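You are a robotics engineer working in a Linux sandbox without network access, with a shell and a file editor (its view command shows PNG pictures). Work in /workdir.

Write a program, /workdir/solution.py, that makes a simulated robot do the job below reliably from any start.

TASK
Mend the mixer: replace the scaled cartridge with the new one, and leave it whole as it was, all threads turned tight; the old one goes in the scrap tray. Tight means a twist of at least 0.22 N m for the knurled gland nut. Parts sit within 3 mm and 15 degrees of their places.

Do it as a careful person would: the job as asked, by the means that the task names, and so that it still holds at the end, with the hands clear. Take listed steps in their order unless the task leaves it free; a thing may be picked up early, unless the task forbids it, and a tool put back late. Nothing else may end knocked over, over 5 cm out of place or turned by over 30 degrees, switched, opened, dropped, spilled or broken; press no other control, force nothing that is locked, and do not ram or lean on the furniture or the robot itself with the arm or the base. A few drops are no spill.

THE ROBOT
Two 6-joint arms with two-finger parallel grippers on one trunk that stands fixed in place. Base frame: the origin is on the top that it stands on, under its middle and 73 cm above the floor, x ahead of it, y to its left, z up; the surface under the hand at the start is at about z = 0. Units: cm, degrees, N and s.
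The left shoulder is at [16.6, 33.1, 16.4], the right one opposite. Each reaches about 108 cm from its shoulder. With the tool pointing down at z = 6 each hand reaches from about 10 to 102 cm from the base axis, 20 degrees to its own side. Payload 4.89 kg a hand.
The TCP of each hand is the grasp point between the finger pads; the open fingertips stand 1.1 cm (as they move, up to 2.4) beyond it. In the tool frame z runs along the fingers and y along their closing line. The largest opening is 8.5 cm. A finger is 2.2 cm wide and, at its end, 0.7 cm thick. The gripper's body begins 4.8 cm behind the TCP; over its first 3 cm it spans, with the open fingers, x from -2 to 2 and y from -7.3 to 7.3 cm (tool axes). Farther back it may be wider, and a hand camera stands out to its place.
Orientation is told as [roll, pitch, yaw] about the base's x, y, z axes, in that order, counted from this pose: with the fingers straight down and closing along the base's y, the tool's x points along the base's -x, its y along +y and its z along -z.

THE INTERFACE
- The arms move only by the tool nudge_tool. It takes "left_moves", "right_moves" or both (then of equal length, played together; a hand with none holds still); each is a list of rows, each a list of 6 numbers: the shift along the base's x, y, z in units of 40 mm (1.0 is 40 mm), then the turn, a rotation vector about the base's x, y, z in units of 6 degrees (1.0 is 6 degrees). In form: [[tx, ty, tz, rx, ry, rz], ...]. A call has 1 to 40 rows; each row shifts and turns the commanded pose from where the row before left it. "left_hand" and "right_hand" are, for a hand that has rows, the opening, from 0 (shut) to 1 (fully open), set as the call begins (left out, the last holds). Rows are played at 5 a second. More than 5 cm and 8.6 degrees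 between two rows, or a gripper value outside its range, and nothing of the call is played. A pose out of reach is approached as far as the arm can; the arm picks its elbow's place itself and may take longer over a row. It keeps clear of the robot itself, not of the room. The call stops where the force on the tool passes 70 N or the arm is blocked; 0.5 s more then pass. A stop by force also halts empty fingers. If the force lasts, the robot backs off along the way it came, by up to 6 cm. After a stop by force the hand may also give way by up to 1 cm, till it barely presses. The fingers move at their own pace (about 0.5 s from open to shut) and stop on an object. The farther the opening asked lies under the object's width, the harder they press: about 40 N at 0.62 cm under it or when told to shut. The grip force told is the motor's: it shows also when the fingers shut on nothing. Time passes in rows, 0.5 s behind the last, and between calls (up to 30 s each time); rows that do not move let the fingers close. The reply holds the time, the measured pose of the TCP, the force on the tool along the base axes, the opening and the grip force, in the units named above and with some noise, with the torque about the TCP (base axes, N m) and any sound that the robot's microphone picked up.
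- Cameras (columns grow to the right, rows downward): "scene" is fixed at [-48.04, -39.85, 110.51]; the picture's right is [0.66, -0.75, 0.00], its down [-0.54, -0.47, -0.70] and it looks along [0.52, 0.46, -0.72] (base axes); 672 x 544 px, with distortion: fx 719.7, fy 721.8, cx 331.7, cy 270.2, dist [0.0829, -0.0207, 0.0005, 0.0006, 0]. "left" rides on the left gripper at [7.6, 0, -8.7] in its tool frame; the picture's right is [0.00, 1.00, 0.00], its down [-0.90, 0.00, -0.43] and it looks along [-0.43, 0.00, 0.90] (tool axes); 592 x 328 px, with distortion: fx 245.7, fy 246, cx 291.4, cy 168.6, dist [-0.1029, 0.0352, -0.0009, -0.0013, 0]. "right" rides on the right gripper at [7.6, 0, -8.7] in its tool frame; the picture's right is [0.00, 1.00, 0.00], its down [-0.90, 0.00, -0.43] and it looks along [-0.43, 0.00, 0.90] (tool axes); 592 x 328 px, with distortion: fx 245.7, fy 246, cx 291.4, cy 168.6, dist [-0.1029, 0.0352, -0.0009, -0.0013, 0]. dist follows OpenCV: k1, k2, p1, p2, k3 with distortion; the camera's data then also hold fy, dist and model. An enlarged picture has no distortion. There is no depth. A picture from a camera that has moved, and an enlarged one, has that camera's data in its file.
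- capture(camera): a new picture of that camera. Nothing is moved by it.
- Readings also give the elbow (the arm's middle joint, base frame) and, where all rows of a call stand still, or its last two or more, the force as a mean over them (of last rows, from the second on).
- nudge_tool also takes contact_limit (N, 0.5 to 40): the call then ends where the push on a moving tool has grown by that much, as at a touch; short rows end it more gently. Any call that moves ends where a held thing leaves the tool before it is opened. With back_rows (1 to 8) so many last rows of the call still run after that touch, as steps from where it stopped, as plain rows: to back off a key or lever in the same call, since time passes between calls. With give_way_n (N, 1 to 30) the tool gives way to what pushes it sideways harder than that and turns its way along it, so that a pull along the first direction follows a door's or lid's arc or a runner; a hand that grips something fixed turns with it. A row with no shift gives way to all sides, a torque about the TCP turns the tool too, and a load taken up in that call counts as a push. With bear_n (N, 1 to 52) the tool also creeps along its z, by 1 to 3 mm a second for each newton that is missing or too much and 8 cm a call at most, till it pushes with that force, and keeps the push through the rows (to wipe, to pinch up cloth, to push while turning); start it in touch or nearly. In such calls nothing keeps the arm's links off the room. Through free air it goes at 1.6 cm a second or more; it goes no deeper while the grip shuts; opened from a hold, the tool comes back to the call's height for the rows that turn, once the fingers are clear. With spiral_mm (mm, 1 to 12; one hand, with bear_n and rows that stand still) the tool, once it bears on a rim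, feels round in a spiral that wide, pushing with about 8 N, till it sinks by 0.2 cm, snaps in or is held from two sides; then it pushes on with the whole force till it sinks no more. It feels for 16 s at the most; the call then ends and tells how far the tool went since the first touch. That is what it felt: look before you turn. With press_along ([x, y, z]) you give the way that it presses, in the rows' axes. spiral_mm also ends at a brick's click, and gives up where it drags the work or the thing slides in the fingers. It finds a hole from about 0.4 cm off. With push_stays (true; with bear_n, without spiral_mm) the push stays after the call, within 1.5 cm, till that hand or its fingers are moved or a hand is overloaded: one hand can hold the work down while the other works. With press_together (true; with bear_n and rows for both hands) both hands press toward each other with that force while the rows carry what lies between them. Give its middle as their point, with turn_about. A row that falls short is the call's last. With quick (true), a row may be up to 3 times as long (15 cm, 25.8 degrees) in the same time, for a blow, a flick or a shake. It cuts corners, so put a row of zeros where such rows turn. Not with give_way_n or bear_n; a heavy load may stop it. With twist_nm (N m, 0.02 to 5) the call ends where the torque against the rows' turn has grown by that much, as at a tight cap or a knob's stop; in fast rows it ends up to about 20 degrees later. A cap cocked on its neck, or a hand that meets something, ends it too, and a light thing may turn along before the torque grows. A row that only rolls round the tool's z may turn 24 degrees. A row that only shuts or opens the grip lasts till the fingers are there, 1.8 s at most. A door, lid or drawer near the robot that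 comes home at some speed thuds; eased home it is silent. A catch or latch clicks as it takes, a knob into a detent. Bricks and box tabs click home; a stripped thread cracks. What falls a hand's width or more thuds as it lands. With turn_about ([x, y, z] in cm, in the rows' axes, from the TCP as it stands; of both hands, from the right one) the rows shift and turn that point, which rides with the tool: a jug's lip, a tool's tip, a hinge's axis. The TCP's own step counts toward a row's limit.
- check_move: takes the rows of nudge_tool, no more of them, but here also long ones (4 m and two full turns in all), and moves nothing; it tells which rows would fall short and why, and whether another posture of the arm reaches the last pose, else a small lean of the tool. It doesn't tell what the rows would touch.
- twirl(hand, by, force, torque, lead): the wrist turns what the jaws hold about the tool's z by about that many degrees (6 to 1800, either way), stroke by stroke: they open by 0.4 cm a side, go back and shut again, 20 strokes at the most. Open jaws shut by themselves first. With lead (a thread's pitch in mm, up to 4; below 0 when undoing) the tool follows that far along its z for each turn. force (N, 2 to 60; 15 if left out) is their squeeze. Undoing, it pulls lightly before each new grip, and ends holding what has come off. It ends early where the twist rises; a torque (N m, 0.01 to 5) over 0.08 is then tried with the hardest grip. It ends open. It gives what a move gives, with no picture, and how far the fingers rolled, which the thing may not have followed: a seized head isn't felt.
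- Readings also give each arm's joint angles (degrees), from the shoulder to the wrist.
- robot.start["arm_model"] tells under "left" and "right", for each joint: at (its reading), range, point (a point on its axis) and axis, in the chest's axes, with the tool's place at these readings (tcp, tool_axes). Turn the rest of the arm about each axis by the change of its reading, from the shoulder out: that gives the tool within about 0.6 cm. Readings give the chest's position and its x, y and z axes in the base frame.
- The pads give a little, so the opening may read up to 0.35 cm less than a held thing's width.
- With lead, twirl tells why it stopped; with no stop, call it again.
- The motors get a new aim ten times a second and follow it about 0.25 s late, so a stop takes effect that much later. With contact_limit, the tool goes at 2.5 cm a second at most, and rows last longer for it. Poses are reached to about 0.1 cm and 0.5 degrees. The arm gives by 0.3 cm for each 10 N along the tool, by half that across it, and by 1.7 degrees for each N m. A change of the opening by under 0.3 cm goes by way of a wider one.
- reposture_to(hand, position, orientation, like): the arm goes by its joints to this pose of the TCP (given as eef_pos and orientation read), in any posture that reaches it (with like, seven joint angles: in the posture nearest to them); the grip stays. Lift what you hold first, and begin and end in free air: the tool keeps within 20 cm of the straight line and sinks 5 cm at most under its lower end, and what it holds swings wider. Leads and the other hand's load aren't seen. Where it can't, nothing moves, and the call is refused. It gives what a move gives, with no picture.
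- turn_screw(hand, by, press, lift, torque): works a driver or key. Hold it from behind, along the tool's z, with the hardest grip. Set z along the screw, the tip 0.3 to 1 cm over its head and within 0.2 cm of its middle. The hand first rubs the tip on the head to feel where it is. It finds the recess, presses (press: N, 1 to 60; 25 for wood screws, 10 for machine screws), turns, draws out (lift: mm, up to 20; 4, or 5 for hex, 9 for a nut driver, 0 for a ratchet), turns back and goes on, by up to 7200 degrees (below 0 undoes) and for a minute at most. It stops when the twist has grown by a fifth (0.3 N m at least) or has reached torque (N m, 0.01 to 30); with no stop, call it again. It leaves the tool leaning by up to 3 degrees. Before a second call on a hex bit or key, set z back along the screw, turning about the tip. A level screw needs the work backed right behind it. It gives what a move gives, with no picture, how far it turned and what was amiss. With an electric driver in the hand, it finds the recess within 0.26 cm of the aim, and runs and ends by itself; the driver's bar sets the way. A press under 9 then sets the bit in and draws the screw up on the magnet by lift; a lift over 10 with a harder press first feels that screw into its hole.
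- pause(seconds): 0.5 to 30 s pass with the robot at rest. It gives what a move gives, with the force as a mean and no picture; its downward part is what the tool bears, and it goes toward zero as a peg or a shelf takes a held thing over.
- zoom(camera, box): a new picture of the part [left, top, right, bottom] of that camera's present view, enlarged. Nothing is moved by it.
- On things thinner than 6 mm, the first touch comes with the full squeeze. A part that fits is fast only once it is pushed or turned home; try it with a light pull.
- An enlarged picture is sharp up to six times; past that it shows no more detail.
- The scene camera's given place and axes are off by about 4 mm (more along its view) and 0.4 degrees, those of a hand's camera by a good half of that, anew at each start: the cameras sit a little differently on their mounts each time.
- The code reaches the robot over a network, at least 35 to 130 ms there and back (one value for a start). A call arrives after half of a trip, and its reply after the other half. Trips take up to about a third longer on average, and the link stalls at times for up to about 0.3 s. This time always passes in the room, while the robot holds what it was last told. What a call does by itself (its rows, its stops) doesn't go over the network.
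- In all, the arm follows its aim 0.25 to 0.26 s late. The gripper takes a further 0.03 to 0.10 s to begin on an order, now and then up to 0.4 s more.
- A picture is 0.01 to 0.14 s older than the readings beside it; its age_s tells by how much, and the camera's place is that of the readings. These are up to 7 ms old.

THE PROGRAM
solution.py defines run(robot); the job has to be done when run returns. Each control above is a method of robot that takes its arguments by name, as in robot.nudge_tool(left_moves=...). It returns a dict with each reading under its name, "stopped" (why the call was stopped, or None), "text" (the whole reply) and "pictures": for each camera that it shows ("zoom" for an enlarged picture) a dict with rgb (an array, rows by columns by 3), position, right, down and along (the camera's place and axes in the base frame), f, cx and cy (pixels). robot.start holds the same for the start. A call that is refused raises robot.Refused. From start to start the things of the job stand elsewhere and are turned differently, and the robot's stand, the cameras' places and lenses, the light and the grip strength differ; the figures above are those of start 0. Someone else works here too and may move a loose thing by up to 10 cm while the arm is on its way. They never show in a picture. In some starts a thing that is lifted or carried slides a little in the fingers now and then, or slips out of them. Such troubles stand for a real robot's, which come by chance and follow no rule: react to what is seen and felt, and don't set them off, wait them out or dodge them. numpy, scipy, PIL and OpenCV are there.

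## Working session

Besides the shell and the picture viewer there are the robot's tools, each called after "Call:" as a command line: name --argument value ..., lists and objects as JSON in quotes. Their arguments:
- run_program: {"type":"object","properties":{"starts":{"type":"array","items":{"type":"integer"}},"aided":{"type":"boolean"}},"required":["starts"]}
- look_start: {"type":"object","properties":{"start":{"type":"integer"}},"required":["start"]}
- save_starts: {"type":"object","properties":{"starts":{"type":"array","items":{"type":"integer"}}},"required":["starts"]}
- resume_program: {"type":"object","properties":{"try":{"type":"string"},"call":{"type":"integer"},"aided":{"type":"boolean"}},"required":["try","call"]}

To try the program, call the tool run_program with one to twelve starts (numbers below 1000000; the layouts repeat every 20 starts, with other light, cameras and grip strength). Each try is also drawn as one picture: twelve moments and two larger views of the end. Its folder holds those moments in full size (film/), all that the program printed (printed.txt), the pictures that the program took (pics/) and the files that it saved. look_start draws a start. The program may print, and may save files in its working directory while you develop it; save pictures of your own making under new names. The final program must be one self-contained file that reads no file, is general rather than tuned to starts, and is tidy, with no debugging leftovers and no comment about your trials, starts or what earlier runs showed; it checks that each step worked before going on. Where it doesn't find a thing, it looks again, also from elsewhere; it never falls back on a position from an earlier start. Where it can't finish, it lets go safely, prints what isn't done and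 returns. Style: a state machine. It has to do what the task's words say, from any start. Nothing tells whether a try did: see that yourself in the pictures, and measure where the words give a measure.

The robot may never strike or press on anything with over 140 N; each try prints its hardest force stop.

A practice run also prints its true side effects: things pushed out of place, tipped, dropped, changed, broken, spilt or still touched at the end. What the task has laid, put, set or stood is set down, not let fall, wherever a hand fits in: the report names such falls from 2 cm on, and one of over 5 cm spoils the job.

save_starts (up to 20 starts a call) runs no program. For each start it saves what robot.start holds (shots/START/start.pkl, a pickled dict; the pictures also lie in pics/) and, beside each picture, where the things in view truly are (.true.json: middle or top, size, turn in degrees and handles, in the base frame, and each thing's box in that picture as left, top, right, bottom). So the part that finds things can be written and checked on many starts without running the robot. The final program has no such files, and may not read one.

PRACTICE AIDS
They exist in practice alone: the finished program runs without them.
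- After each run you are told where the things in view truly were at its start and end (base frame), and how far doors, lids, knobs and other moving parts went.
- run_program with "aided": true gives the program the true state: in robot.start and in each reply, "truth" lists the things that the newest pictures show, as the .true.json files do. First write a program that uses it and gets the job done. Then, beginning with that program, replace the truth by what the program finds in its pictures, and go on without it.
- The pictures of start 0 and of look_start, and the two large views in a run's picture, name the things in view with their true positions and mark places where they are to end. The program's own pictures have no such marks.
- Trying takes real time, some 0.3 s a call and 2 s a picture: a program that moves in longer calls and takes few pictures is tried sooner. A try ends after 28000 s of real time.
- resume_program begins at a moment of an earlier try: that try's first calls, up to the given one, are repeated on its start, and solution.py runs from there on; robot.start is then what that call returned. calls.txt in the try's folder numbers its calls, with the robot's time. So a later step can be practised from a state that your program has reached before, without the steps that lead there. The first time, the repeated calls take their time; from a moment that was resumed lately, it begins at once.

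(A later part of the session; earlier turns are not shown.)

View /workdir/pics/a.png

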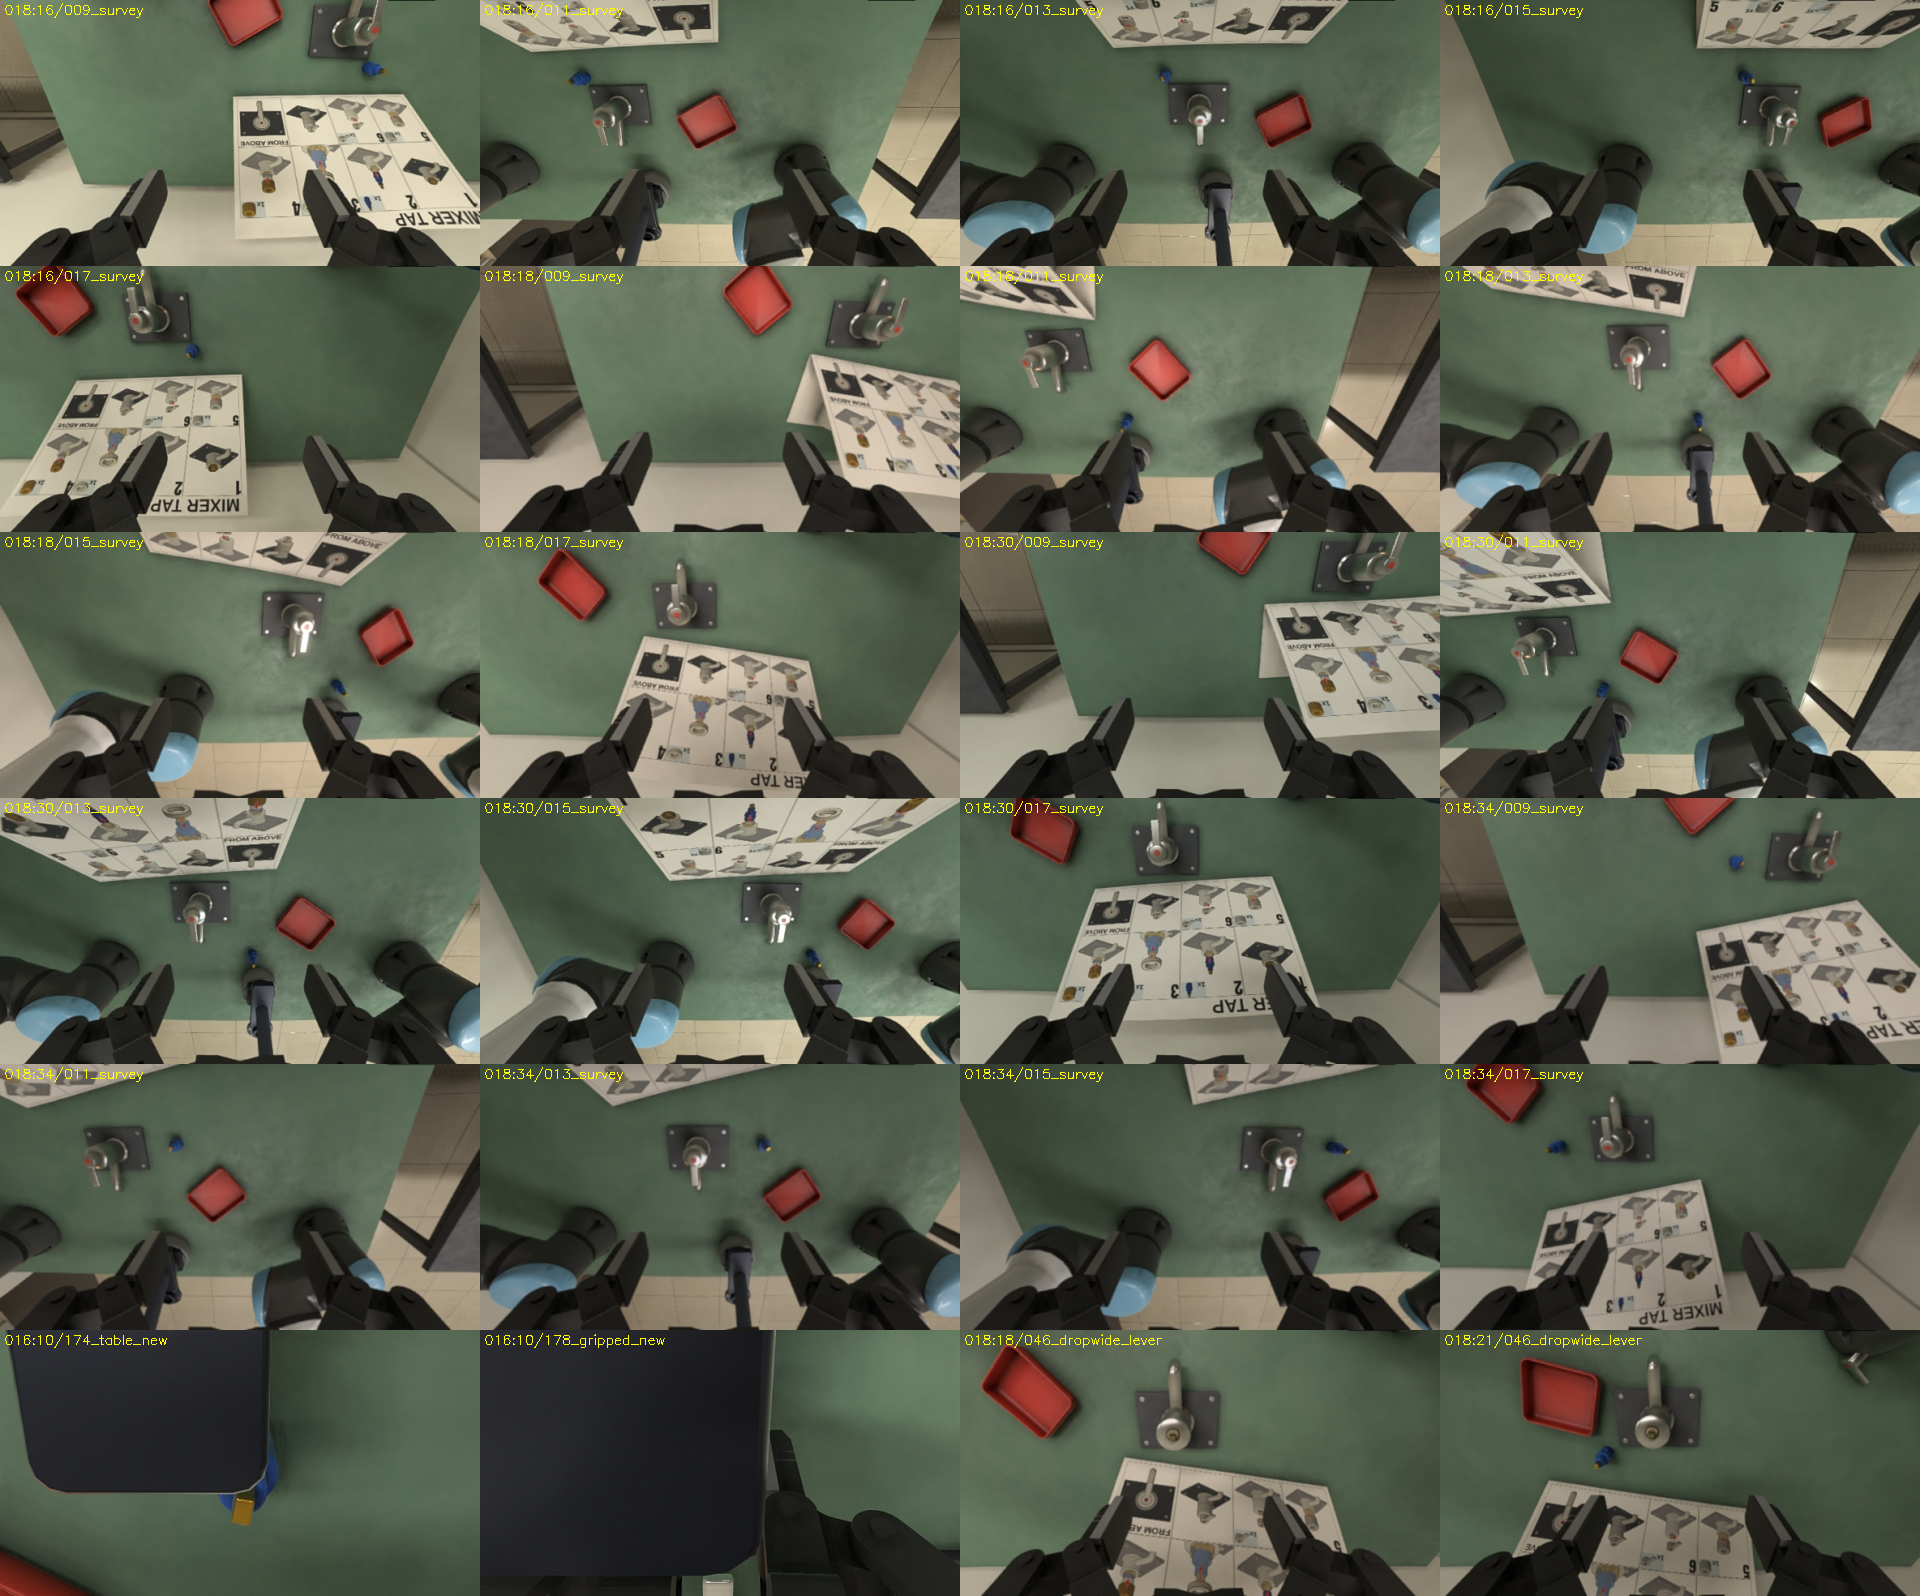

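```bash
cd /workdir && ls -la . src dev && cat src/10_geometry.py src/20_shapes.py
```

```text
.:
total 48
drwxr-xr-x  8 agent agent  4096 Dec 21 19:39 .
drwxr-xr-x 22 root  root   4096 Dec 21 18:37 ..
drwxr-xr-x  2 agent agent  4096 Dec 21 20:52 dev
drwxr-xr-x  2 agent agent  4096 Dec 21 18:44 pics
drwxr-xr-x 41 agent agent  4096 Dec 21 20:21 runs
drwxr-xr-x 22 agent agent  4096 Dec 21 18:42 shots
-rw-r--r--  1 agent agent 14773 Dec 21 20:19 solution.py
drwxr-xr-x  2 agent agent  4096 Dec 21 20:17 src
drwxr-xr-x  3 agent agent  4096 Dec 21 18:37 start0

dev:
total 152
drwxr-xr-x 2 agent agent  4096 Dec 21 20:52 .
drwxr-xr-x 8 agent agent  4096 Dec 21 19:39 ..
-rw-r--r-- 1 agent agent  1678 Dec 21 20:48 ba.py
-rw-r--r-- 1 agent agent  3739 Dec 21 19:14 base.py
-rw-r--r-- 1 agent agent   196 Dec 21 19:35 cal1.pkl
-rw-r--r-- 1 agent agent  1139 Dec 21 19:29 cam.py
-rw-r--r-- 1 agent agent  1228 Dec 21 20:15 data.py
-rw-r--r-- 1 agent agent   983 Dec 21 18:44 e1.py
-rw-r--r-- 1 agent agent   955 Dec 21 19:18 e10.py
-rw-r--r-- 1 agent agent  1380 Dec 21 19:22 e11.py
-rw-r--r-- 1 agent agent  1268 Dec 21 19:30 e12.py
-rw-r--r-- 1 agent agent   883 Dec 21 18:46 e2.py
-rw-r--r-- 1 agent agent  1208 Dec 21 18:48 e3.py
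-rw-r--r-- 1 agent agent   397 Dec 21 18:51 e4.py
-rw-r--r-- 1 agent agent   936 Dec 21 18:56 e5.py
-rw-r--r-- 1 agent agent  1361 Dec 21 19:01 e6.py
-rw-r--r-- 1 agent agent  1000 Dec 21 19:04 e7.py
-rw-r--r-- 1 agent agent  1200 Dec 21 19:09 e8.py
-rw-r--r-- 1 agent agent  1094 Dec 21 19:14 e9.py
-rw-r--r-- 1 agent agent  1905 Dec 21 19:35 geo1.py
-rw-r--r-- 1 agent agent  1988 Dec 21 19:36 geo2.py
-rw-r--r-- 1 agent agent  2802 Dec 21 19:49 harness.py
-rw-r--r-- 1 agent agent  1391 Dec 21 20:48 lib.py
-rw-r--r-- 1 agent agent   717 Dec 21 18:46 mont.py
-rw-r--r-- 1 agent agent  4463 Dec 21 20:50 mounts.pkl
-rw-r--r-- 1 agent agent 12637 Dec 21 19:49 p1.py
-rw-r--r-- 1 agent agent 11992 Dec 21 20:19 p2.py
-rw-r--r-- 1 agent agent  1671 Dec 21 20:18 sh.py
-rw-r--r-- 1 agent agent   598 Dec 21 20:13 slides.py
-rw-r--r-- 1 agent agent  1683 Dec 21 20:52 t_col.py
-rw-r--r-- 1 agent agent  1188 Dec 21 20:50 t_hand.py
-rw-r--r-- 1 agent agent  1623 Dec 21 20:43 tune.py

src:
total 28
drwxr-xr-x 2 agent agent 4096 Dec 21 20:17 .
drwxr-xr-x 8 agent agent 4096 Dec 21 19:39 ..
-rw-r--r-- 1 agent agent 1725 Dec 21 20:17 10_geometry.py
-rw-r--r-- 1 agent agent 5920 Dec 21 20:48 20_shapes.py
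-rw-r--r-- 1 agent agent 7159 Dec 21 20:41 30_vision.py
"""Mend the mixer: strip it, change its cartridge and build it up again.

Lengths are in cm, angles in degrees, poses are 4 x 4 matrices in the base frame.
"""
import math
from dataclasses import dataclass
from functools import cached_property

import cv2
import numpy as np
from scipy.optimize import least_squares
from scipy.spatial.transform import Rotation

UP = np.array([0., 0., 1.])


# ---------------------------------------------------------------- geometry

def turn(axes, *angles):
    return Rotation.from_euler(axes, angles if len(angles) > 1 else angles[0], degrees=True).as_matrix()


def frame(position=(0, 0, 0), rotation=np.eye(3)):
    pose = np.eye(4)
    pose[:3, :3], pose[:3, 3] = rotation, position
    return pose


def apply(pose, points):
    return np.asarray(points, float) @ pose[:3, :3].T + pose[:3, 3]


def inverse(pose):
    return np.linalg.inv(pose)


def unit(vectors):
    vectors = np.asarray(vectors, float)
    return vectors / (np.linalg.norm(vectors, axis=-1, keepdims=True) + 1e-12)


def wrap(angle, period=360.):
    return (angle + period / 2) % period - period / 2


def bearing(vector):
    return math.degrees(math.atan2(vector[1], vector[0]))


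def towards(angle):
    return np.array([math.cos(math.radians(angle)), math.sin(math.radians(angle)), 0.])


def angle_between(a, b):
    return math.degrees(math.acos(np.clip(unit(a) @ unit(b), -1, 1)))


def at_height(point, z):
    return np.array([point[0], point[1], z], float)


def apart(a, b):
    """Distance between two points as seen from above."""
    return math.hypot(a[0] - b[0], a[1] - b[1])


def grid(xs, ys):
    x, y = np.meshgrid(xs, ys, indexing='ij')
    return np.stack([x, y, np.zeros(x.shape)], -1)


# ---------------------------------------------------------------- shapes

class Shape:
    """A turned body with blocks on it, which knows the edges that a camera sees of it.

    profile: (radius, height) corners, anticlockwise; blocks: (middle, size) pairs;
    marks: (radius, height) of circles painted on faces that look up.
    """
    CELL, FACETS, SPACING = .02, 60, .15

    def __init__(self, profile=(), blocks=(), marks=()):
        self.profile = np.array(profile, float).reshape(-1, 2)
        self.blocks = [(np.array(middle, float), np.array(size, float) / 2) for middle, size in blocks]
        edges = [*self._turned_edges(), *self._block_edges(), *(self._circle(mark, (0, 1), (0, 1), True) for mark in marks)]
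        self.points, self.tangents, self.left, self.right, self.sharp = (np.concatenate(column) for column in zip(*edges))
        self.low, self.high = self.points.min(0), self.points.max(0)
        self.section = np.zeros((600, 200), np.uint8)
        if len(self.profile):
            cv2.fillPoly(self.section, [np.int32(self.profile / self.CELL + (0, 10))], 1)
            self.section = cv2.erode(self.section, np.ones((5, 5)))

    def _revolve(self, vector, shift=0.):
        angles = (np.arange(self.FACETS) + shift) * 2 * np.pi / self.FACETS
        return np.c_[vector[0] * np.cos(angles), vector[0] * np.sin(angles), np.full(self.FACETS, vector[1])]

    def _circle(self, corner, left, right, sharp):
        along = self._revolve(corner, .5) - self._revolve(corner, -.5)
        return self._revolve(corner), along, self._revolve(left), self._revolve(right), np.full(self.FACETS, sharp)

    def _turned_edges(self):
        sides = np.roll(self.profile, -1, 0) - self.profile
        normals = unit(sides[:, ::-1] * (1, -1))
        for i, (corner, side, normal) in enumerate(zip(self.profile, sides, normals)):
            if corner[0] > 0:
                yield self._circle(corner, normals[i - 1], normal, normals[i - 1] @ normal < .75)
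            if abs(normal[0]) > .5 and corner[0] > 0:
                count = math.ceil(np.linalg.norm(side) / self.SPACING)
                for k in range(count):
                    yield (self._revolve(corner + side * (k + .5) / count), self._revolve(side / count),
                           self._revolve(normal, -.5), self._revolve(normal, .5), np.zeros(self.FACETS, bool))

    def _block_edges(self):
        for middle, half in self.blocks:
            for a, b, c in (np.roll(np.eye(3), k, 0) for k in range(3)):
                count = int(np.clip(2 * (half @ a) / self.SPACING, 2, 40))
                steps = (2 * np.arange(count)[:, None] + 1) / count - 1
                for left, right in ((b, c), (b, -c), (-b, c), (-b, -c)):
                    yield (middle + half * (steps * a + left + right),
                           *(np.tile(v, (count, 1)) for v in (2 * half * a / count, left, right)), np.ones(count, bool))

    def holds(self, points):
        rows = np.clip(points[..., 2] / self.CELL + 10, 0, len(self.section) - 1).astype(int)
        columns = np.minimum(np.hypot(points[..., 0], points[..., 1]) / self.CELL, self.section.shape[1] - 1).astype(int)
        inside = self.section[rows, columns] > 0
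        for middle, half in self.blocks:
            inside |= (np.abs(points - middle) < half - 2 * self.CELL).all(-1)
        return inside

    def hides(self, pose, points, eye, depth=6.):
        """Which points have this shape within some depth before them, as seen from the eye."""
        local = inverse(pose)
        points, eye = apply(local, points), apply(local, eye)
        steps = depth * np.linspace(0, 1, 36)[:, None] ** 1.6
        return self.holds(points[:, None] + steps * unit(eye - points)[:, None]).any(1)

    def outline(self, pose, eye):
        """Points and tangents of the edges seen from the eye."""
        sight = apply(inverse(pose), eye) - self.points
        left, right = (sight * self.left).sum(1) > 0, (sight * self.right).sum(1) > 0
        chosen = (left != right) | (self.sharp & left)
        points, tangents = apply(pose, self.points[chosen]), self.tangents[chosen] @ pose[:3, :3].T
        seen = ~self.hides(pose, points, eye)
        return points[seen], tangents[seen]


def shoulder(radius, top, rounding):
    """The corners of a rounded upper rim."""
    return [(radius - rounding * (1 - math.cos(a)), top - rounding * (1 - math.sin(a))) for a in np.linspace(0, np.pi / 2, 5)]


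def disc(radius):
    return Shape(marks=[(radius, 0)])


@dataclass(frozen=True)
class Kind:
    """What is known of a part. Its own frame has the origin on the axis at its foot, and z up the axis."""
    name: str
    shape: Shape
    colour: str
    seat: float         # height of its foot in the mixer
    hold: float         # height of the TCP over its foot when it is held
    width: float        # the opening that holds it
    period: float       # it looks the same after this turn about its axis; 0: after any


CARTRIDGE = Shape([(0, 0), (1.24, 0), (1.24, 3.17), (.77, 3.17), (.77, 5.05), (0, 5.05)],
                  [((0, 0, 5.7), (.56, .85, 1.4)), ((0, 0, 1.81), (.49, 3.08, .58))])
OLD = Kind('scaled cartridge', CARTRIDGE, 'cream', 4., 5.9, 1.6, 180)
NEW = Kind('new cartridge', CARTRIDGE, 'blue', 4., 5.9, 1.6, 180)
RING = Kind('pressure ring', Shape([(.85, 0), (1.48, 0), (1.48, .76), (.85, .76)]), 'pale', 7.2, 2.45, 2.9, 0)
NUT = Kind('gland nut', Shape([(1.7, 0), (2.03, 0), (2.03, 2.85), (1.89, 2.99), (.89, 2.99), (.89, 2.72), (1.7, 2.72)]),
           'brass', 5.4, 3.05, 4.05, 0)
DOME = Kind('dome', Shape([(2.13, 0), (2.39, 0), *shoulder(2.39, 3.9, .56), (.94, 3.9), (.94, 3.6), (1.7, 3.6), (2.13, 3.1)]),
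            'pale', 5., 3.5, 4.7, 0)
LEVER = Kind('lever', Shape([(0, 0), (1.29, 0), *shoulder(1.29, 2.11, .17), (0, 2.11)],
                            [((-3.1, 0, 1.65), (4.1, 1.4, .4))], [(.47, 2.14)]), 'pale', 9., 2.55, 2.6, 360)
```

```bash
cd /workdir && cat src/30_vision.py
```

```text
# ---------------------------------------------------------------- pictures

FINGERTIPS = ((0, 1., 2.6, 4.7, 6.5, 8.5), (2.4, 2.43, 2.39, 2.16, 1.77, 1.1))
HAND_CAMERA = frame((7.55, 0, -8.68), turn('YZ', -25.5, 90))
PICTURE = {'size': (592, 328)}


def fingertip(opening):
    """How far the fingertips stand beyond the TCP."""
    return float(np.interp(opening, *FINGERTIPS))


def sample(image, pixels):
    pixels = np.asarray(pixels, np.float32)
    flat = pixels.reshape(-1, pixels.shape[-2], 2)
    return cv2.remap(image, flat, None, cv2.INTER_LINEAR).reshape(pixels.shape[:-1] + image.shape[2:])


class View:
    """A picture of the hand camera, freed of distortion, with the pose of the tool that took it."""

    def __init__(self, picture, tool, opening, mount):
        self.f, self.middle = picture['f'], np.array([picture['cx'], picture['cy']])
        self.tool, self.opening, self.rgb = tool, opening, picture['rgb']
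        self.remount(mount)
        if 'dist' in picture:
            lens = lambda fy: np.array([[self.f, 0, self.middle[0]], [0, fy, self.middle[1]], [0, 0, 1]])
            self.rgb = cv2.undistort(self.rgb, lens(picture['fy']), np.array(picture['dist'], float), None, lens(self.f))
        self.size = np.array(self.rgb.shape[1::-1])
        self._blurred = {}

    def remount(self, mount):
        camera = self.tool @ mount
        self.eye, self.axes = camera[:3, 3], camera[:3, :3]

    def project(self, points):
        local = (points - self.eye) @ self.axes
        return self.middle + self.f * local[..., :2] / np.maximum(local[..., 2:], .1)

    def scale(self, point):
        """Pixels to the cm at a point."""
        return self.f / max((point - self.eye) @ self.axes[:, 2], .1)

    def on_level(self, pixels, z):
        local = (np.asarray(pixels, float) - self.middle) / self.f
        rays = local @ self.axes[:, :2].T + self.axes[:, 2]
        return self.eye + rays * (z - self.eye[2]) / np.minimum(rays[..., 2:], -.05)

    def shows(self, points):
        """Which points lie in the picture and not behind the fingers."""
        pixels = self.project(points)
        inside = ((pixels > 3) & (pixels < self.size - 4)).all(-1)
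        local = inverse(self.tool)
        eye = apply(local, self.eye)
        rays = apply(local, points) - eye
        share = 1 / np.maximum(1, np.maximum(rays[..., 2] / (fingertip(self.opening) + .1 - eye[2]), rays[..., 0] / (-1.2 - eye[0])))
        passing = eye + rays * share[..., None]
        return inside & ~((passing[..., 0] < 1.25) & (np.abs(passing[..., 1]) > self.opening / 2 - .03))

    @cached_property
    def edges(self):
        """Thin edges: each pixel holds strength * (cos, sin) of twice the direction across its edge."""
        image = cv2.GaussianBlur(self.rgb.astype(np.float32), (0, 0), 1.)
        image /= cv2.GaussianBlur(image.mean(2), (0, 0), 12)[..., None] + 25
        dx, dy = cv2.Sobel(image, -1, 1, 0) / 8, cv2.Sobel(image, -1, 0, 1) / 8
        best = np.argmax(dx * dx + dy * dy, 2)[..., None]
        dx, dy = np.take_along_axis(dx, best, 2)[..., 0], np.take_along_axis(dy, best, 2)[..., 0]
        size = np.hypot(dx, dy) + 1e-6
        faint = max(2.5 * float(np.median(size)), .006)
        thin = cv2.Canny(np.int16(dx * 1e4), np.int16(dy * 1e4), faint * 1e4, faint * 1.6e4, L2gradient=True) > 0
        strength = thin / (size * (size + faint))
        return np.dstack([(dx * dx - dy * dy) * strength, 2 * dx * dy * strength])

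    def edge_strength(self, pixels, normals, blur):
        """Near 1 where an edge with that normal runs through the pixel, 0 where none is within the blur."""
        if blur not in self._blurred:
            self._blurred[blur] = cv2.GaussianBlur(self.edges, (0, 0), blur) * np.float32(blur * math.sqrt(2 * np.pi))
        found = sample(self._blurred[blur], pixels)
        x, y = normals[..., 0], normals[..., 1]
        return np.clip(found[..., 0] * (x * x - y * y) + found[..., 1] * 2 * x * y, 0, 1)

    def outline(self, shape, pose, others=()):
        """A shape's edges in this picture: points, pixels, normals and the share of each in the whole outline."""
        points, tangents = shape.outline(pose, self.eye)
        along = self.project(points + tangents) - self.project(points)
        lengths = np.linalg.norm(along, axis=1)
        shown = self.shows(points)
        for other in others:
            shown &= ~other[0].hides(other[1], points, self.eye)
        shares = lengths[shown] / max(lengths[shown].sum(), .6 * lengths.sum(), 1e-6)
        return points[shown], self.project(points[shown]), unit(along[shown, ::-1] * (1, -1)), shares


def match(shape, pose, view, others=()):
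    """How much of a shape's outline the picture bears out, from 0 to 1."""
    points, pixels, normals, shares = view.outline(shape, pose, others)
    return float(view.edge_strength(pixels, normals, 1.5) @ shares) if len(points) else 0.


def sweep(shape, pose, view, shifts, blur):
    """The rough match of a shape at each of some shifts from a pose."""
    points, _, normals, shares = view.outline(shape, pose)
    if len(points) < 8:
        return np.zeros(len(shifts))
    every = math.ceil(len(points) / 120)
    pixels = view.project(points[::every] + shifts[:, None])
    return view.edge_strength(pixels, normals[::every], blur) @ shares[::every] * every


def settle(shape, pose, views, freedom, reach=.15, axes=np.eye(3), others=()):
    """Draws a shape's outline onto the edges within reach of it.

    freedom: how far the pose may be off, as three shifts along and three turns about the axes.
    """
    slack = np.array(freedom, float) * np.repeat([1, np.pi / 180], 3)
    used = np.zeros(6)
    steps = np.linspace(-2.5, 2.5, 21)
    for progress in np.r_[np.linspace(0, 1, 8), 1, 1]:
        pivot = apply(pose, (0, 0, (shape.low[2] + shape.high[2]) / 2))
        normal_matrix, pull = np.eye(6), -used
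        for view in views:
            points, pixels, normals, shares = view.outline(shape, pose, others)
            if len(points) < 8:
                continue
            blur = max(reach * view.scale(pivot), 1.5) ** (1 - progress) * 1.5 ** progress
            found = view.edge_strength(pixels[:, None] + blur * steps[:, None] * normals[:, None], normals[:, None], .8)
            found = found * np.exp(-steps ** 2 / 2)
            weights = 150 * shares * np.minimum(found.sum(1) * blur / 8, 1) / blur ** 2
            offsets = blur * (found @ steps) / (found.sum(1) + 1e-6)
            depth = (points - view.eye) @ view.axes[:, 2]
            slope = np.c_[view.f * normals, -((pixels - view.middle) * normals).sum(1)] @ view.axes.T / depth[:, None]
            jacobian = np.c_[slope @ axes, np.cross(points - pivot, slope) @ axes] * slack
            normal_matrix = normal_matrix + jacobian.T @ (jacobian * weights[:, None])
            pull = pull + jacobian.T @ (weights * offsets)
        step = np.linalg.solve(normal_matrix, pull)
        used = used + step
        shift, spin = (step * slack).reshape(2, 3) @ axes.T
        pose = frame(pivot + shift, Rotation.from_rotvec(spin).as_matrix()) @ frame(-pivot) @ pose
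    return pose
```

```bash
cd /workdir && cat dev/p1.py
```

```text
import math
import numpy as np, cv2
from scipy.spatial.transform import Rotation as Rot
DOWN = np.diag([-1., 1., -1.])
def attitude(yaw, pitch=0.):
    return Rot.from_euler('ZY', [yaw, pitch], degrees=True).as_matrix() @ DOWN
def wrap(a, period=360.):
    return (a + period / 2) % period - period / 2
class Arm:
    def __init__(self, robot, side):
        self.robot, self.side = robot, side
        self.sign = 1 if side == 'right' else -1
        self.base = np.array(robot.start['arm_model'][side]['point'][0][:2])
        self.read(robot.start); self.resync()
    def read(self, reply):
        get = lambda k: reply[f'{self.side}_{k}']
        self.pos = np.array(get('eef_pos'), float)
        self.rot = Rot.from_euler('xyz', get('orientation'), degrees=True).as_matrix() @ DOWN
        self.force, self.torque = np.array(get('contact_force')), np.array(get('ft_torque'))
        self.width, self.squeeze, self.joints = get('width'), get('gripper_force'), get('joint angles')
        self.reply = reply
        return reply
    def resync(self):
        self.aim, self.aim_rot = self.pos.copy(), self.rot.copy()
        rough = self.sign * (self.joints[0] - self.joints[6])
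        self.yaw = rough + wrap(math.degrees(math.atan2(-self.rot[0, 1], self.rot[1, 1])) - rough)
    def heading(self, pos):
        d = np.array(pos[:2]) - self.base
        return math.degrees(math.atan2(d[1], d[0]) - self.sign * math.asin(min(1, 13.3 / np.hypot(*d))))
    def unwrap(self, yaw, pos, period=360.):
        h = self.heading(pos); return h + wrap(yaw - h, period)
    def rows(self, start, end, step):
        (p0, r0, y0), (p1, r1, y1) = start, end
        spin = lambda a: Rot.from_euler('z', a, degrees=True)
        rest = (spin(y0 - y1) * Rot.from_matrix(r1 @ r0.T)).as_rotvec()
        n = int(max(1, math.ceil(np.linalg.norm(p1 - p0) / step), math.ceil((abs(y1 - y0) + math.degrees(np.linalg.norm(rest))) / 8)))
        way = [spin((y1 - y0) * t) * Rot.from_rotvec(rest * t) for t in np.linspace(0, 1, n + 1)]
        return [[*((p1 - p0) / n / 4), *((b * a.inv()).as_rotvec(degrees=True) / 6)] for a, b in zip(way, way[1:])]
    def nudge(self, rows, opening=None, **k):
        k[self.side + '_moves'] = [[float(v) for v in r] for r in rows]
        if opening is not None: k[self.side + '_hand'] = float(np.clip(opening / 8.5, 0, 1))
        return self.read(self.robot.nudge_tool(**k))
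    def move(self, pos, yaw=None, pitch=0., step=4., **k):
        yaw = self.yaw if yaw is None else yaw
        end = np.array(pos, float), attitude(yaw, pitch), yaw
        rows = self.rows((self.aim, self.aim_rot, self.yaw), end, step)
        for i in range(0, len(rows), 40):
            r = self.nudge(rows[i:i + 40], **k)
            if r['stopped']: break
        self.aim, self.aim_rot, self.yaw = end
        if r['stopped'] and 'contact_limit' in k and abs(self.pos[:2]-self.aim[:2]).max()<.3: self.aim[2]=self.pos[2]
        elif r['stopped'] or np.linalg.norm(self.pos - self.aim) > .8: self.resync()
        elif step <= .5: self.aim[:2] += .3 * (self.pos - self.aim)[:2]
        return r
    def can(self, *poses):
        rows = []; a = (self.aim, self.aim_rot, self.yaw)
        for pos, yaw, pitch in poses:
            b = np.array(pos, float), attitude(yaw, pitch), yaw
            rr = np.array(self.rows(a, b, 4)); a = b
            k = math.ceil(len(rr) / 10)
            rows += [rr[i:i + k].sum(0).tolist() for i in range(0, len(rr), k)]
        t = self.robot.check_move(**{self.side + '_moves': rows})['text']
        return 'every row is in reach' in t
    def roll(self, by, **k):
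        n = math.ceil(abs(by) / 20 + 1e-6)
        r = self.nudge([[0, 0, 0, 0, 0, by / n / 6]] * n, **k)
        self.yaw += by; self.aim_rot = attitude(self.yaw)
        if r['stopped']: self.resync()
        return r
    def grip(self, opening):
        return self.nudge([[0] * 6], opening=opening)

H = 16.
PARTS = {'lever': (11.55, 2.57, 2.6), 'dome': (8.5, 3.5, 4.7), 'nut': (8.4, 3.0, 4.0), 'ring': (9.6, 2.41, 2.9), 'scaled': (9.9, 6.29, 1.6), 'new': (9.9, 5.9, 1.6)}
def run(robot):
    R, L = Arm(robot, 'right'), Arm(robot, 'left')
    T = {}
    def note(r):
        for t in r['truth']:
            if 'centre' in t:
                for k in list(PARTS) + ['tray', 'leaflet']:
                    if k in t['name']:
                        if k in T and k != held[0] and np.linalg.norm(np.array(T[k]['centre']) - t['centre']) > .5: print('MOVED', k, T[k]['centre'], '->', t['centre'], t['yaw'], t['tilt'])
                        T[k] = t
    held = [None]
    def snap(tag, at=None, half=4.):
        robot.tag = tag
        if at is None: r = robot.capture(camera='right')
        else:
            c = R.pos + R.rot @ [7.55, 0, -8.68]; A = np.array([[0, 1, 0], [-.9025, 0, -.431], [-.431, 0, .9025]]) @ R.rot.T
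            d = A @ (np.array(at) - c); u, v = 291.4 + 245.7 * d[0] / d[2], 168.6 + 246 * d[1] / d[2]; a = half * 245.7 / d[2]; b = a * 592 / 328
            u = np.clip(u, b, 592 - b); v = np.clip(v, a, 328 - a)
            r = robot.zoom(camera='right', box=[int(u - b), int(v - a), int(u + b), int(v + a)])
        note(r); return r
    def inhand(k, tag):
        r = snap(tag + '_' + k, R.pos + [0, 0, -1], 3.6)
        if not any(k in t['name'] for t in r['truth']): snap('lost_' + k); robot.tag = 'scene'; note(robot.capture(camera='scene'))
        t = T[k]; print(tag, k, 'rel', np.round((np.array(t['centre']) - R.pos) @ R.rot, 2), 'yaw', round(wrap(t['yaw'] - R.yaw)), 'tilt', t['tilt'], 'w', R.width, 'gf', R.squeeze)
        if R.width < 1: print('DROPPED', k, t); robot.pause(seconds=2); R.move([*R.aim[:2], 25], opening=8.5); snap('drop'); robot.tag = 'scene'; note(robot.capture(camera='scene')); print(T[k]); raise StopIteration
    def axis(k):
        c = np.array(T[k]['centre'][:2])
        return c - 1.95 * np.array([math.sin(math.radians(T[k]['yaw'])), -math.cos(math.radians(T[k]['yaw']))]) if k == 'lever' else c
    def travel(xy, yaw, z=H, **k):
        if R.aim[2] < H - .3: R.move([*R.aim[:2], H], step=2.5)
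        R.move([*xy, z], yaw, **k)
    def down(xy, z, opening=None):
        R.move([*xy, z + 3.5], step=2.5, opening=opening); return R.move([*xy, z], step=.35, contact_limit=6)
    def setdown(k, xy, yaw):
        travel(xy, yaw); inhand(k, 'carried'); R.move([*xy, PARTS[k][1] + 1.5], step=2.5); R.move([*xy, PARTS[k][1] - .3], step=.15, contact_limit=4)
        print('set', k, R.pos); R.grip(PARTS[k][2] + 2); R.move([*xy, 11], step=2.5); snap('parked_' + k, [*xy, 1.5]); held[0] = None; print('  ', T[k]['centre'], T[k]['tilt'])
    def fetch(k):
        for i in range(3):
            xy = axis(k)
            yaws = [R.unwrap(T[k]['yaw'] + 90, xy)] if k == 'lever' else [R.unwrap(y, xy) for y in [0, 30, -30, 60, 90, -60, 120, -90, 150, 180, -120, -150]]
            z = PARTS[k][1] + (.05 if k != 'new' else 0)
            for yaw in yaws:
                if R.can(([*R.aim[:2], max(H, R.aim[2])], R.yaw, 0), ([*xy, H], yaw, 0), ([*xy, z], yaw, 0)): break
            else: print('CANNOT REACH', k, xy); raise StopIteration
            travel(xy, yaw, opening=8.5); snap('wide_' + k); 
            if np.linalg.norm(axis(k) - xy) > 1: continue
            R.move([*xy, z + 8], step=2.5); snap('table_' + k, [*xy, z / 2 + .5], 4.5)
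            if np.linalg.norm(axis(k) - xy) > 1: continue
            down(axis(k), z, PARTS[k][2] + 2); R.grip(0); held[0] = k; inhand(k, 'gripped')
            R.move([*R.aim[:2], H], step=2.5); inhand(k, 'lifted'); return
    try:
        note(robot.start)
        L.move([*L.pos[:2], 42]); R.move([*R.pos[:2], 42])
        h0 = L.heading(L.pos)
        for h in np.linspace(h0, 160, 5):
            a = math.radians(h); L.move([*(L.base + 17 * np.array([math.cos(a), math.sin(a)]) + 13.3 * np.array([math.sin(a), -math.cos(a)])), 70], 90)
        print('LEFT', L.pos, L.joints, L.reply['left_elbow'])
        for i, (xy, yaw) in enumerate([((32, -16), 0), ((32, 6), 0), ((32, 26), 0)]):
            R.move([*xy, 36], yaw); snap('survey')
        M = axis('dome'); print('mixer', M, {k: (T[k]['centre'][:2], T[k]['yaw']) for k in ['new', 'tray', 'leaflet']})
        R.move([*M, 36], 0)
        for yaw, z, off in [(0, 26, (0, 0)), (-60, 17, (0, 0)), (60, 15.5, (0, -3)), (150, 17, (0, 0)), (0, 16, (0, 0))]:
            if R.can(([*(M + off), z], yaw, 0)): R.move([*(M + off), z], yaw); snap('cal', [*M, 4], 8.5)
            else: print('no cal', yaw)
        def boxd(P, t, size):
            a = math.radians(t['yaw']); d = P - t['centre'][:2]; l = np.abs(np.c_[d @ [math.cos(a), math.sin(a)], d @ [-math.sin(a), math.cos(a)]]) - np.array(size[:2]) / 2
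            return np.linalg.norm(np.maximum(l, 0), axis=1)
        def spot():
            P = np.mgrid[14:50:1., -35:40:1.].reshape(2, -1).T
            d = [boxd(P, T['tray'], [12, 10]) + 1, boxd(P, T['leaflet'], [42, 19.3]) - 2, boxd(P, dict(centre=M - [2.3, 0], yaw=0), [14.6, 14]), np.hypot(*P.T) - 12, np.hypot(*(P - R.base).T) - 20]
            d += [np.hypot(*(P - T[k]['centre'][:2]).T) - 3 for k in PARTS if k in T and k != held[0]]
            P = P[np.min(d, 0) > 5.5]
            for p in P[np.argsort(np.hypot(*(P - M).T))][::7]:
                if R.can(([*p, H], 0, 0), ([*p, 2.4], 0, 0)): return p
        for k in ['lever', 'dome', 'nut', 'ring', 'scaled']:
            travel(M, 0, opening=8.5); R.move([*M, PARTS[k][0] + 6], step=2); snap('on_' + k, [*M, 8], 4.5)
            down(M, PARTS[k][0], PARTS[k][2] + 2); held[0] = k
            if k == 'nut':
                r = R.read(robot.twirl(hand='right', by=-60, force=40, lead=-1.5)); R.resync(); print('loosen', r['stopped'], R.pos, R.yaw)
                h = R.heading(M); z = PARTS[k][0]
                for i in range(8):
                    R.move([*M, z], R.yaw); R.roll(h - 160 - R.yaw); R.grip(0); R.roll(320, twist_nm=.3); tq = R.torque[2]
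                    r = R.move([*M, z + .6], step=.1, contact_limit=6); print('stroke', i, R.pos, R.yaw, tq, R.force, bool(r['stopped'])); 
                    if not r['stopped']: break
                    R.grip(6); z += .13
            R.grip(0); inhand(k, 'gripped')
            R.move([*M, R.aim[2] + 1.5], step=.3); R.move([*M, H], step=1.5); inhand(k, 'lifted')
            if k == 'scaled':
                xy = np.array(T['tray']['centre'][:2]); yaw = [y for y in [0, 45, -45, 90, -90, 135] if R.can(([*xy, H], y, 0), ([*xy, 6], y, 0))][0]
                travel(xy, yaw); snap('tray'); setdown(k, np.array(T['tray']['centre'][:2]), yaw)
            else: setdown(k, spot(), 0)
        travel(M, 0, opening=8.5); snap('on_empty', [*M, 6], 4.5)
        for k in ['new', 'ring', 'nut', 'dome', 'lever']:
            fetch(k)
            yaw = wrap(R.yaw - T[k]['yaw'] - 90, 180) if k == 'new' else R.yaw - T[k]['yaw'] - 90 if k == 'lever' else 0
            yaw = R.unwrap(yaw, M)
            travel(M, yaw); inhand(k, 'carried')
            off = axis(k) - R.pos[:2]; xy = M - (off if np.abs(off).max() > .12 else 0)
            z = PARTS[k][0] + .05
            R.move([*xy, {'new': 12.6, 'ring': 13.3, 'nut': 13.9, 'dome': 14.4, 'lever': 13.5}[k]], step=.5); inhand(k, 'above')
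            R.move([*xy, z - .2], step=.15, contact_limit=5); print('fit', k, R.pos, 'want', z, R.force)
            if R.pos[2] > z + (.65 if k == 'nut' else .35):
                r = R.nudge([[0] * 6] * 3, bear_n=10, spiral_mm=3); R.resync(); print('spiral', R.pos, r['text'].split('\n')[-1])
            if k in ('dome', 'lever'):
                r = R.nudge([[0] * 6] * 10, bear_n=18); R.resync(); print('press', R.pos, R.force, [l for l in r['text'].split('\n') if 'heard' in l])
            inhand(k, 'fitted')
            if k == 'nut':
                h = R.heading(M); z = PARTS[k][0] + .35
                for i in range(8):
                    r = R.roll(h - 160 - R.yaw, twist_nm=.12); print('stroke', i, R.pos, R.yaw, R.torque, R.force, r['stopped']); inhand(k, 'screw')
                    if r['stopped']: break
                    z = max(z - .13, PARTS[k][0]); R.grip(6); R.move([*M, z], step=.2); R.roll(h + 160 - R.yaw); R.grip(0)
                R.grip(6); R.move([*M, PARTS[k][0]], step=.2); R.roll(h - R.yaw)
                r = R.read(robot.twirl(hand='right', by=90, force=20, lead=1.5, torque=.3)); R.resync()
                print('nut on', i, r['stopped'], R.pos, R.yaw, R.width)
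            R.grip(PARTS[k][2] + 2); R.move([*R.aim[:2], PARTS[k][0] + 6], step=2); snap('back_' + k, [*M, 8], 4.5); held[0] = None; print('  ', T[k])
        R.move([*M, 28], 0, opening=8.5); snap('end')
    except StopIteration: pass
TW=-1
```

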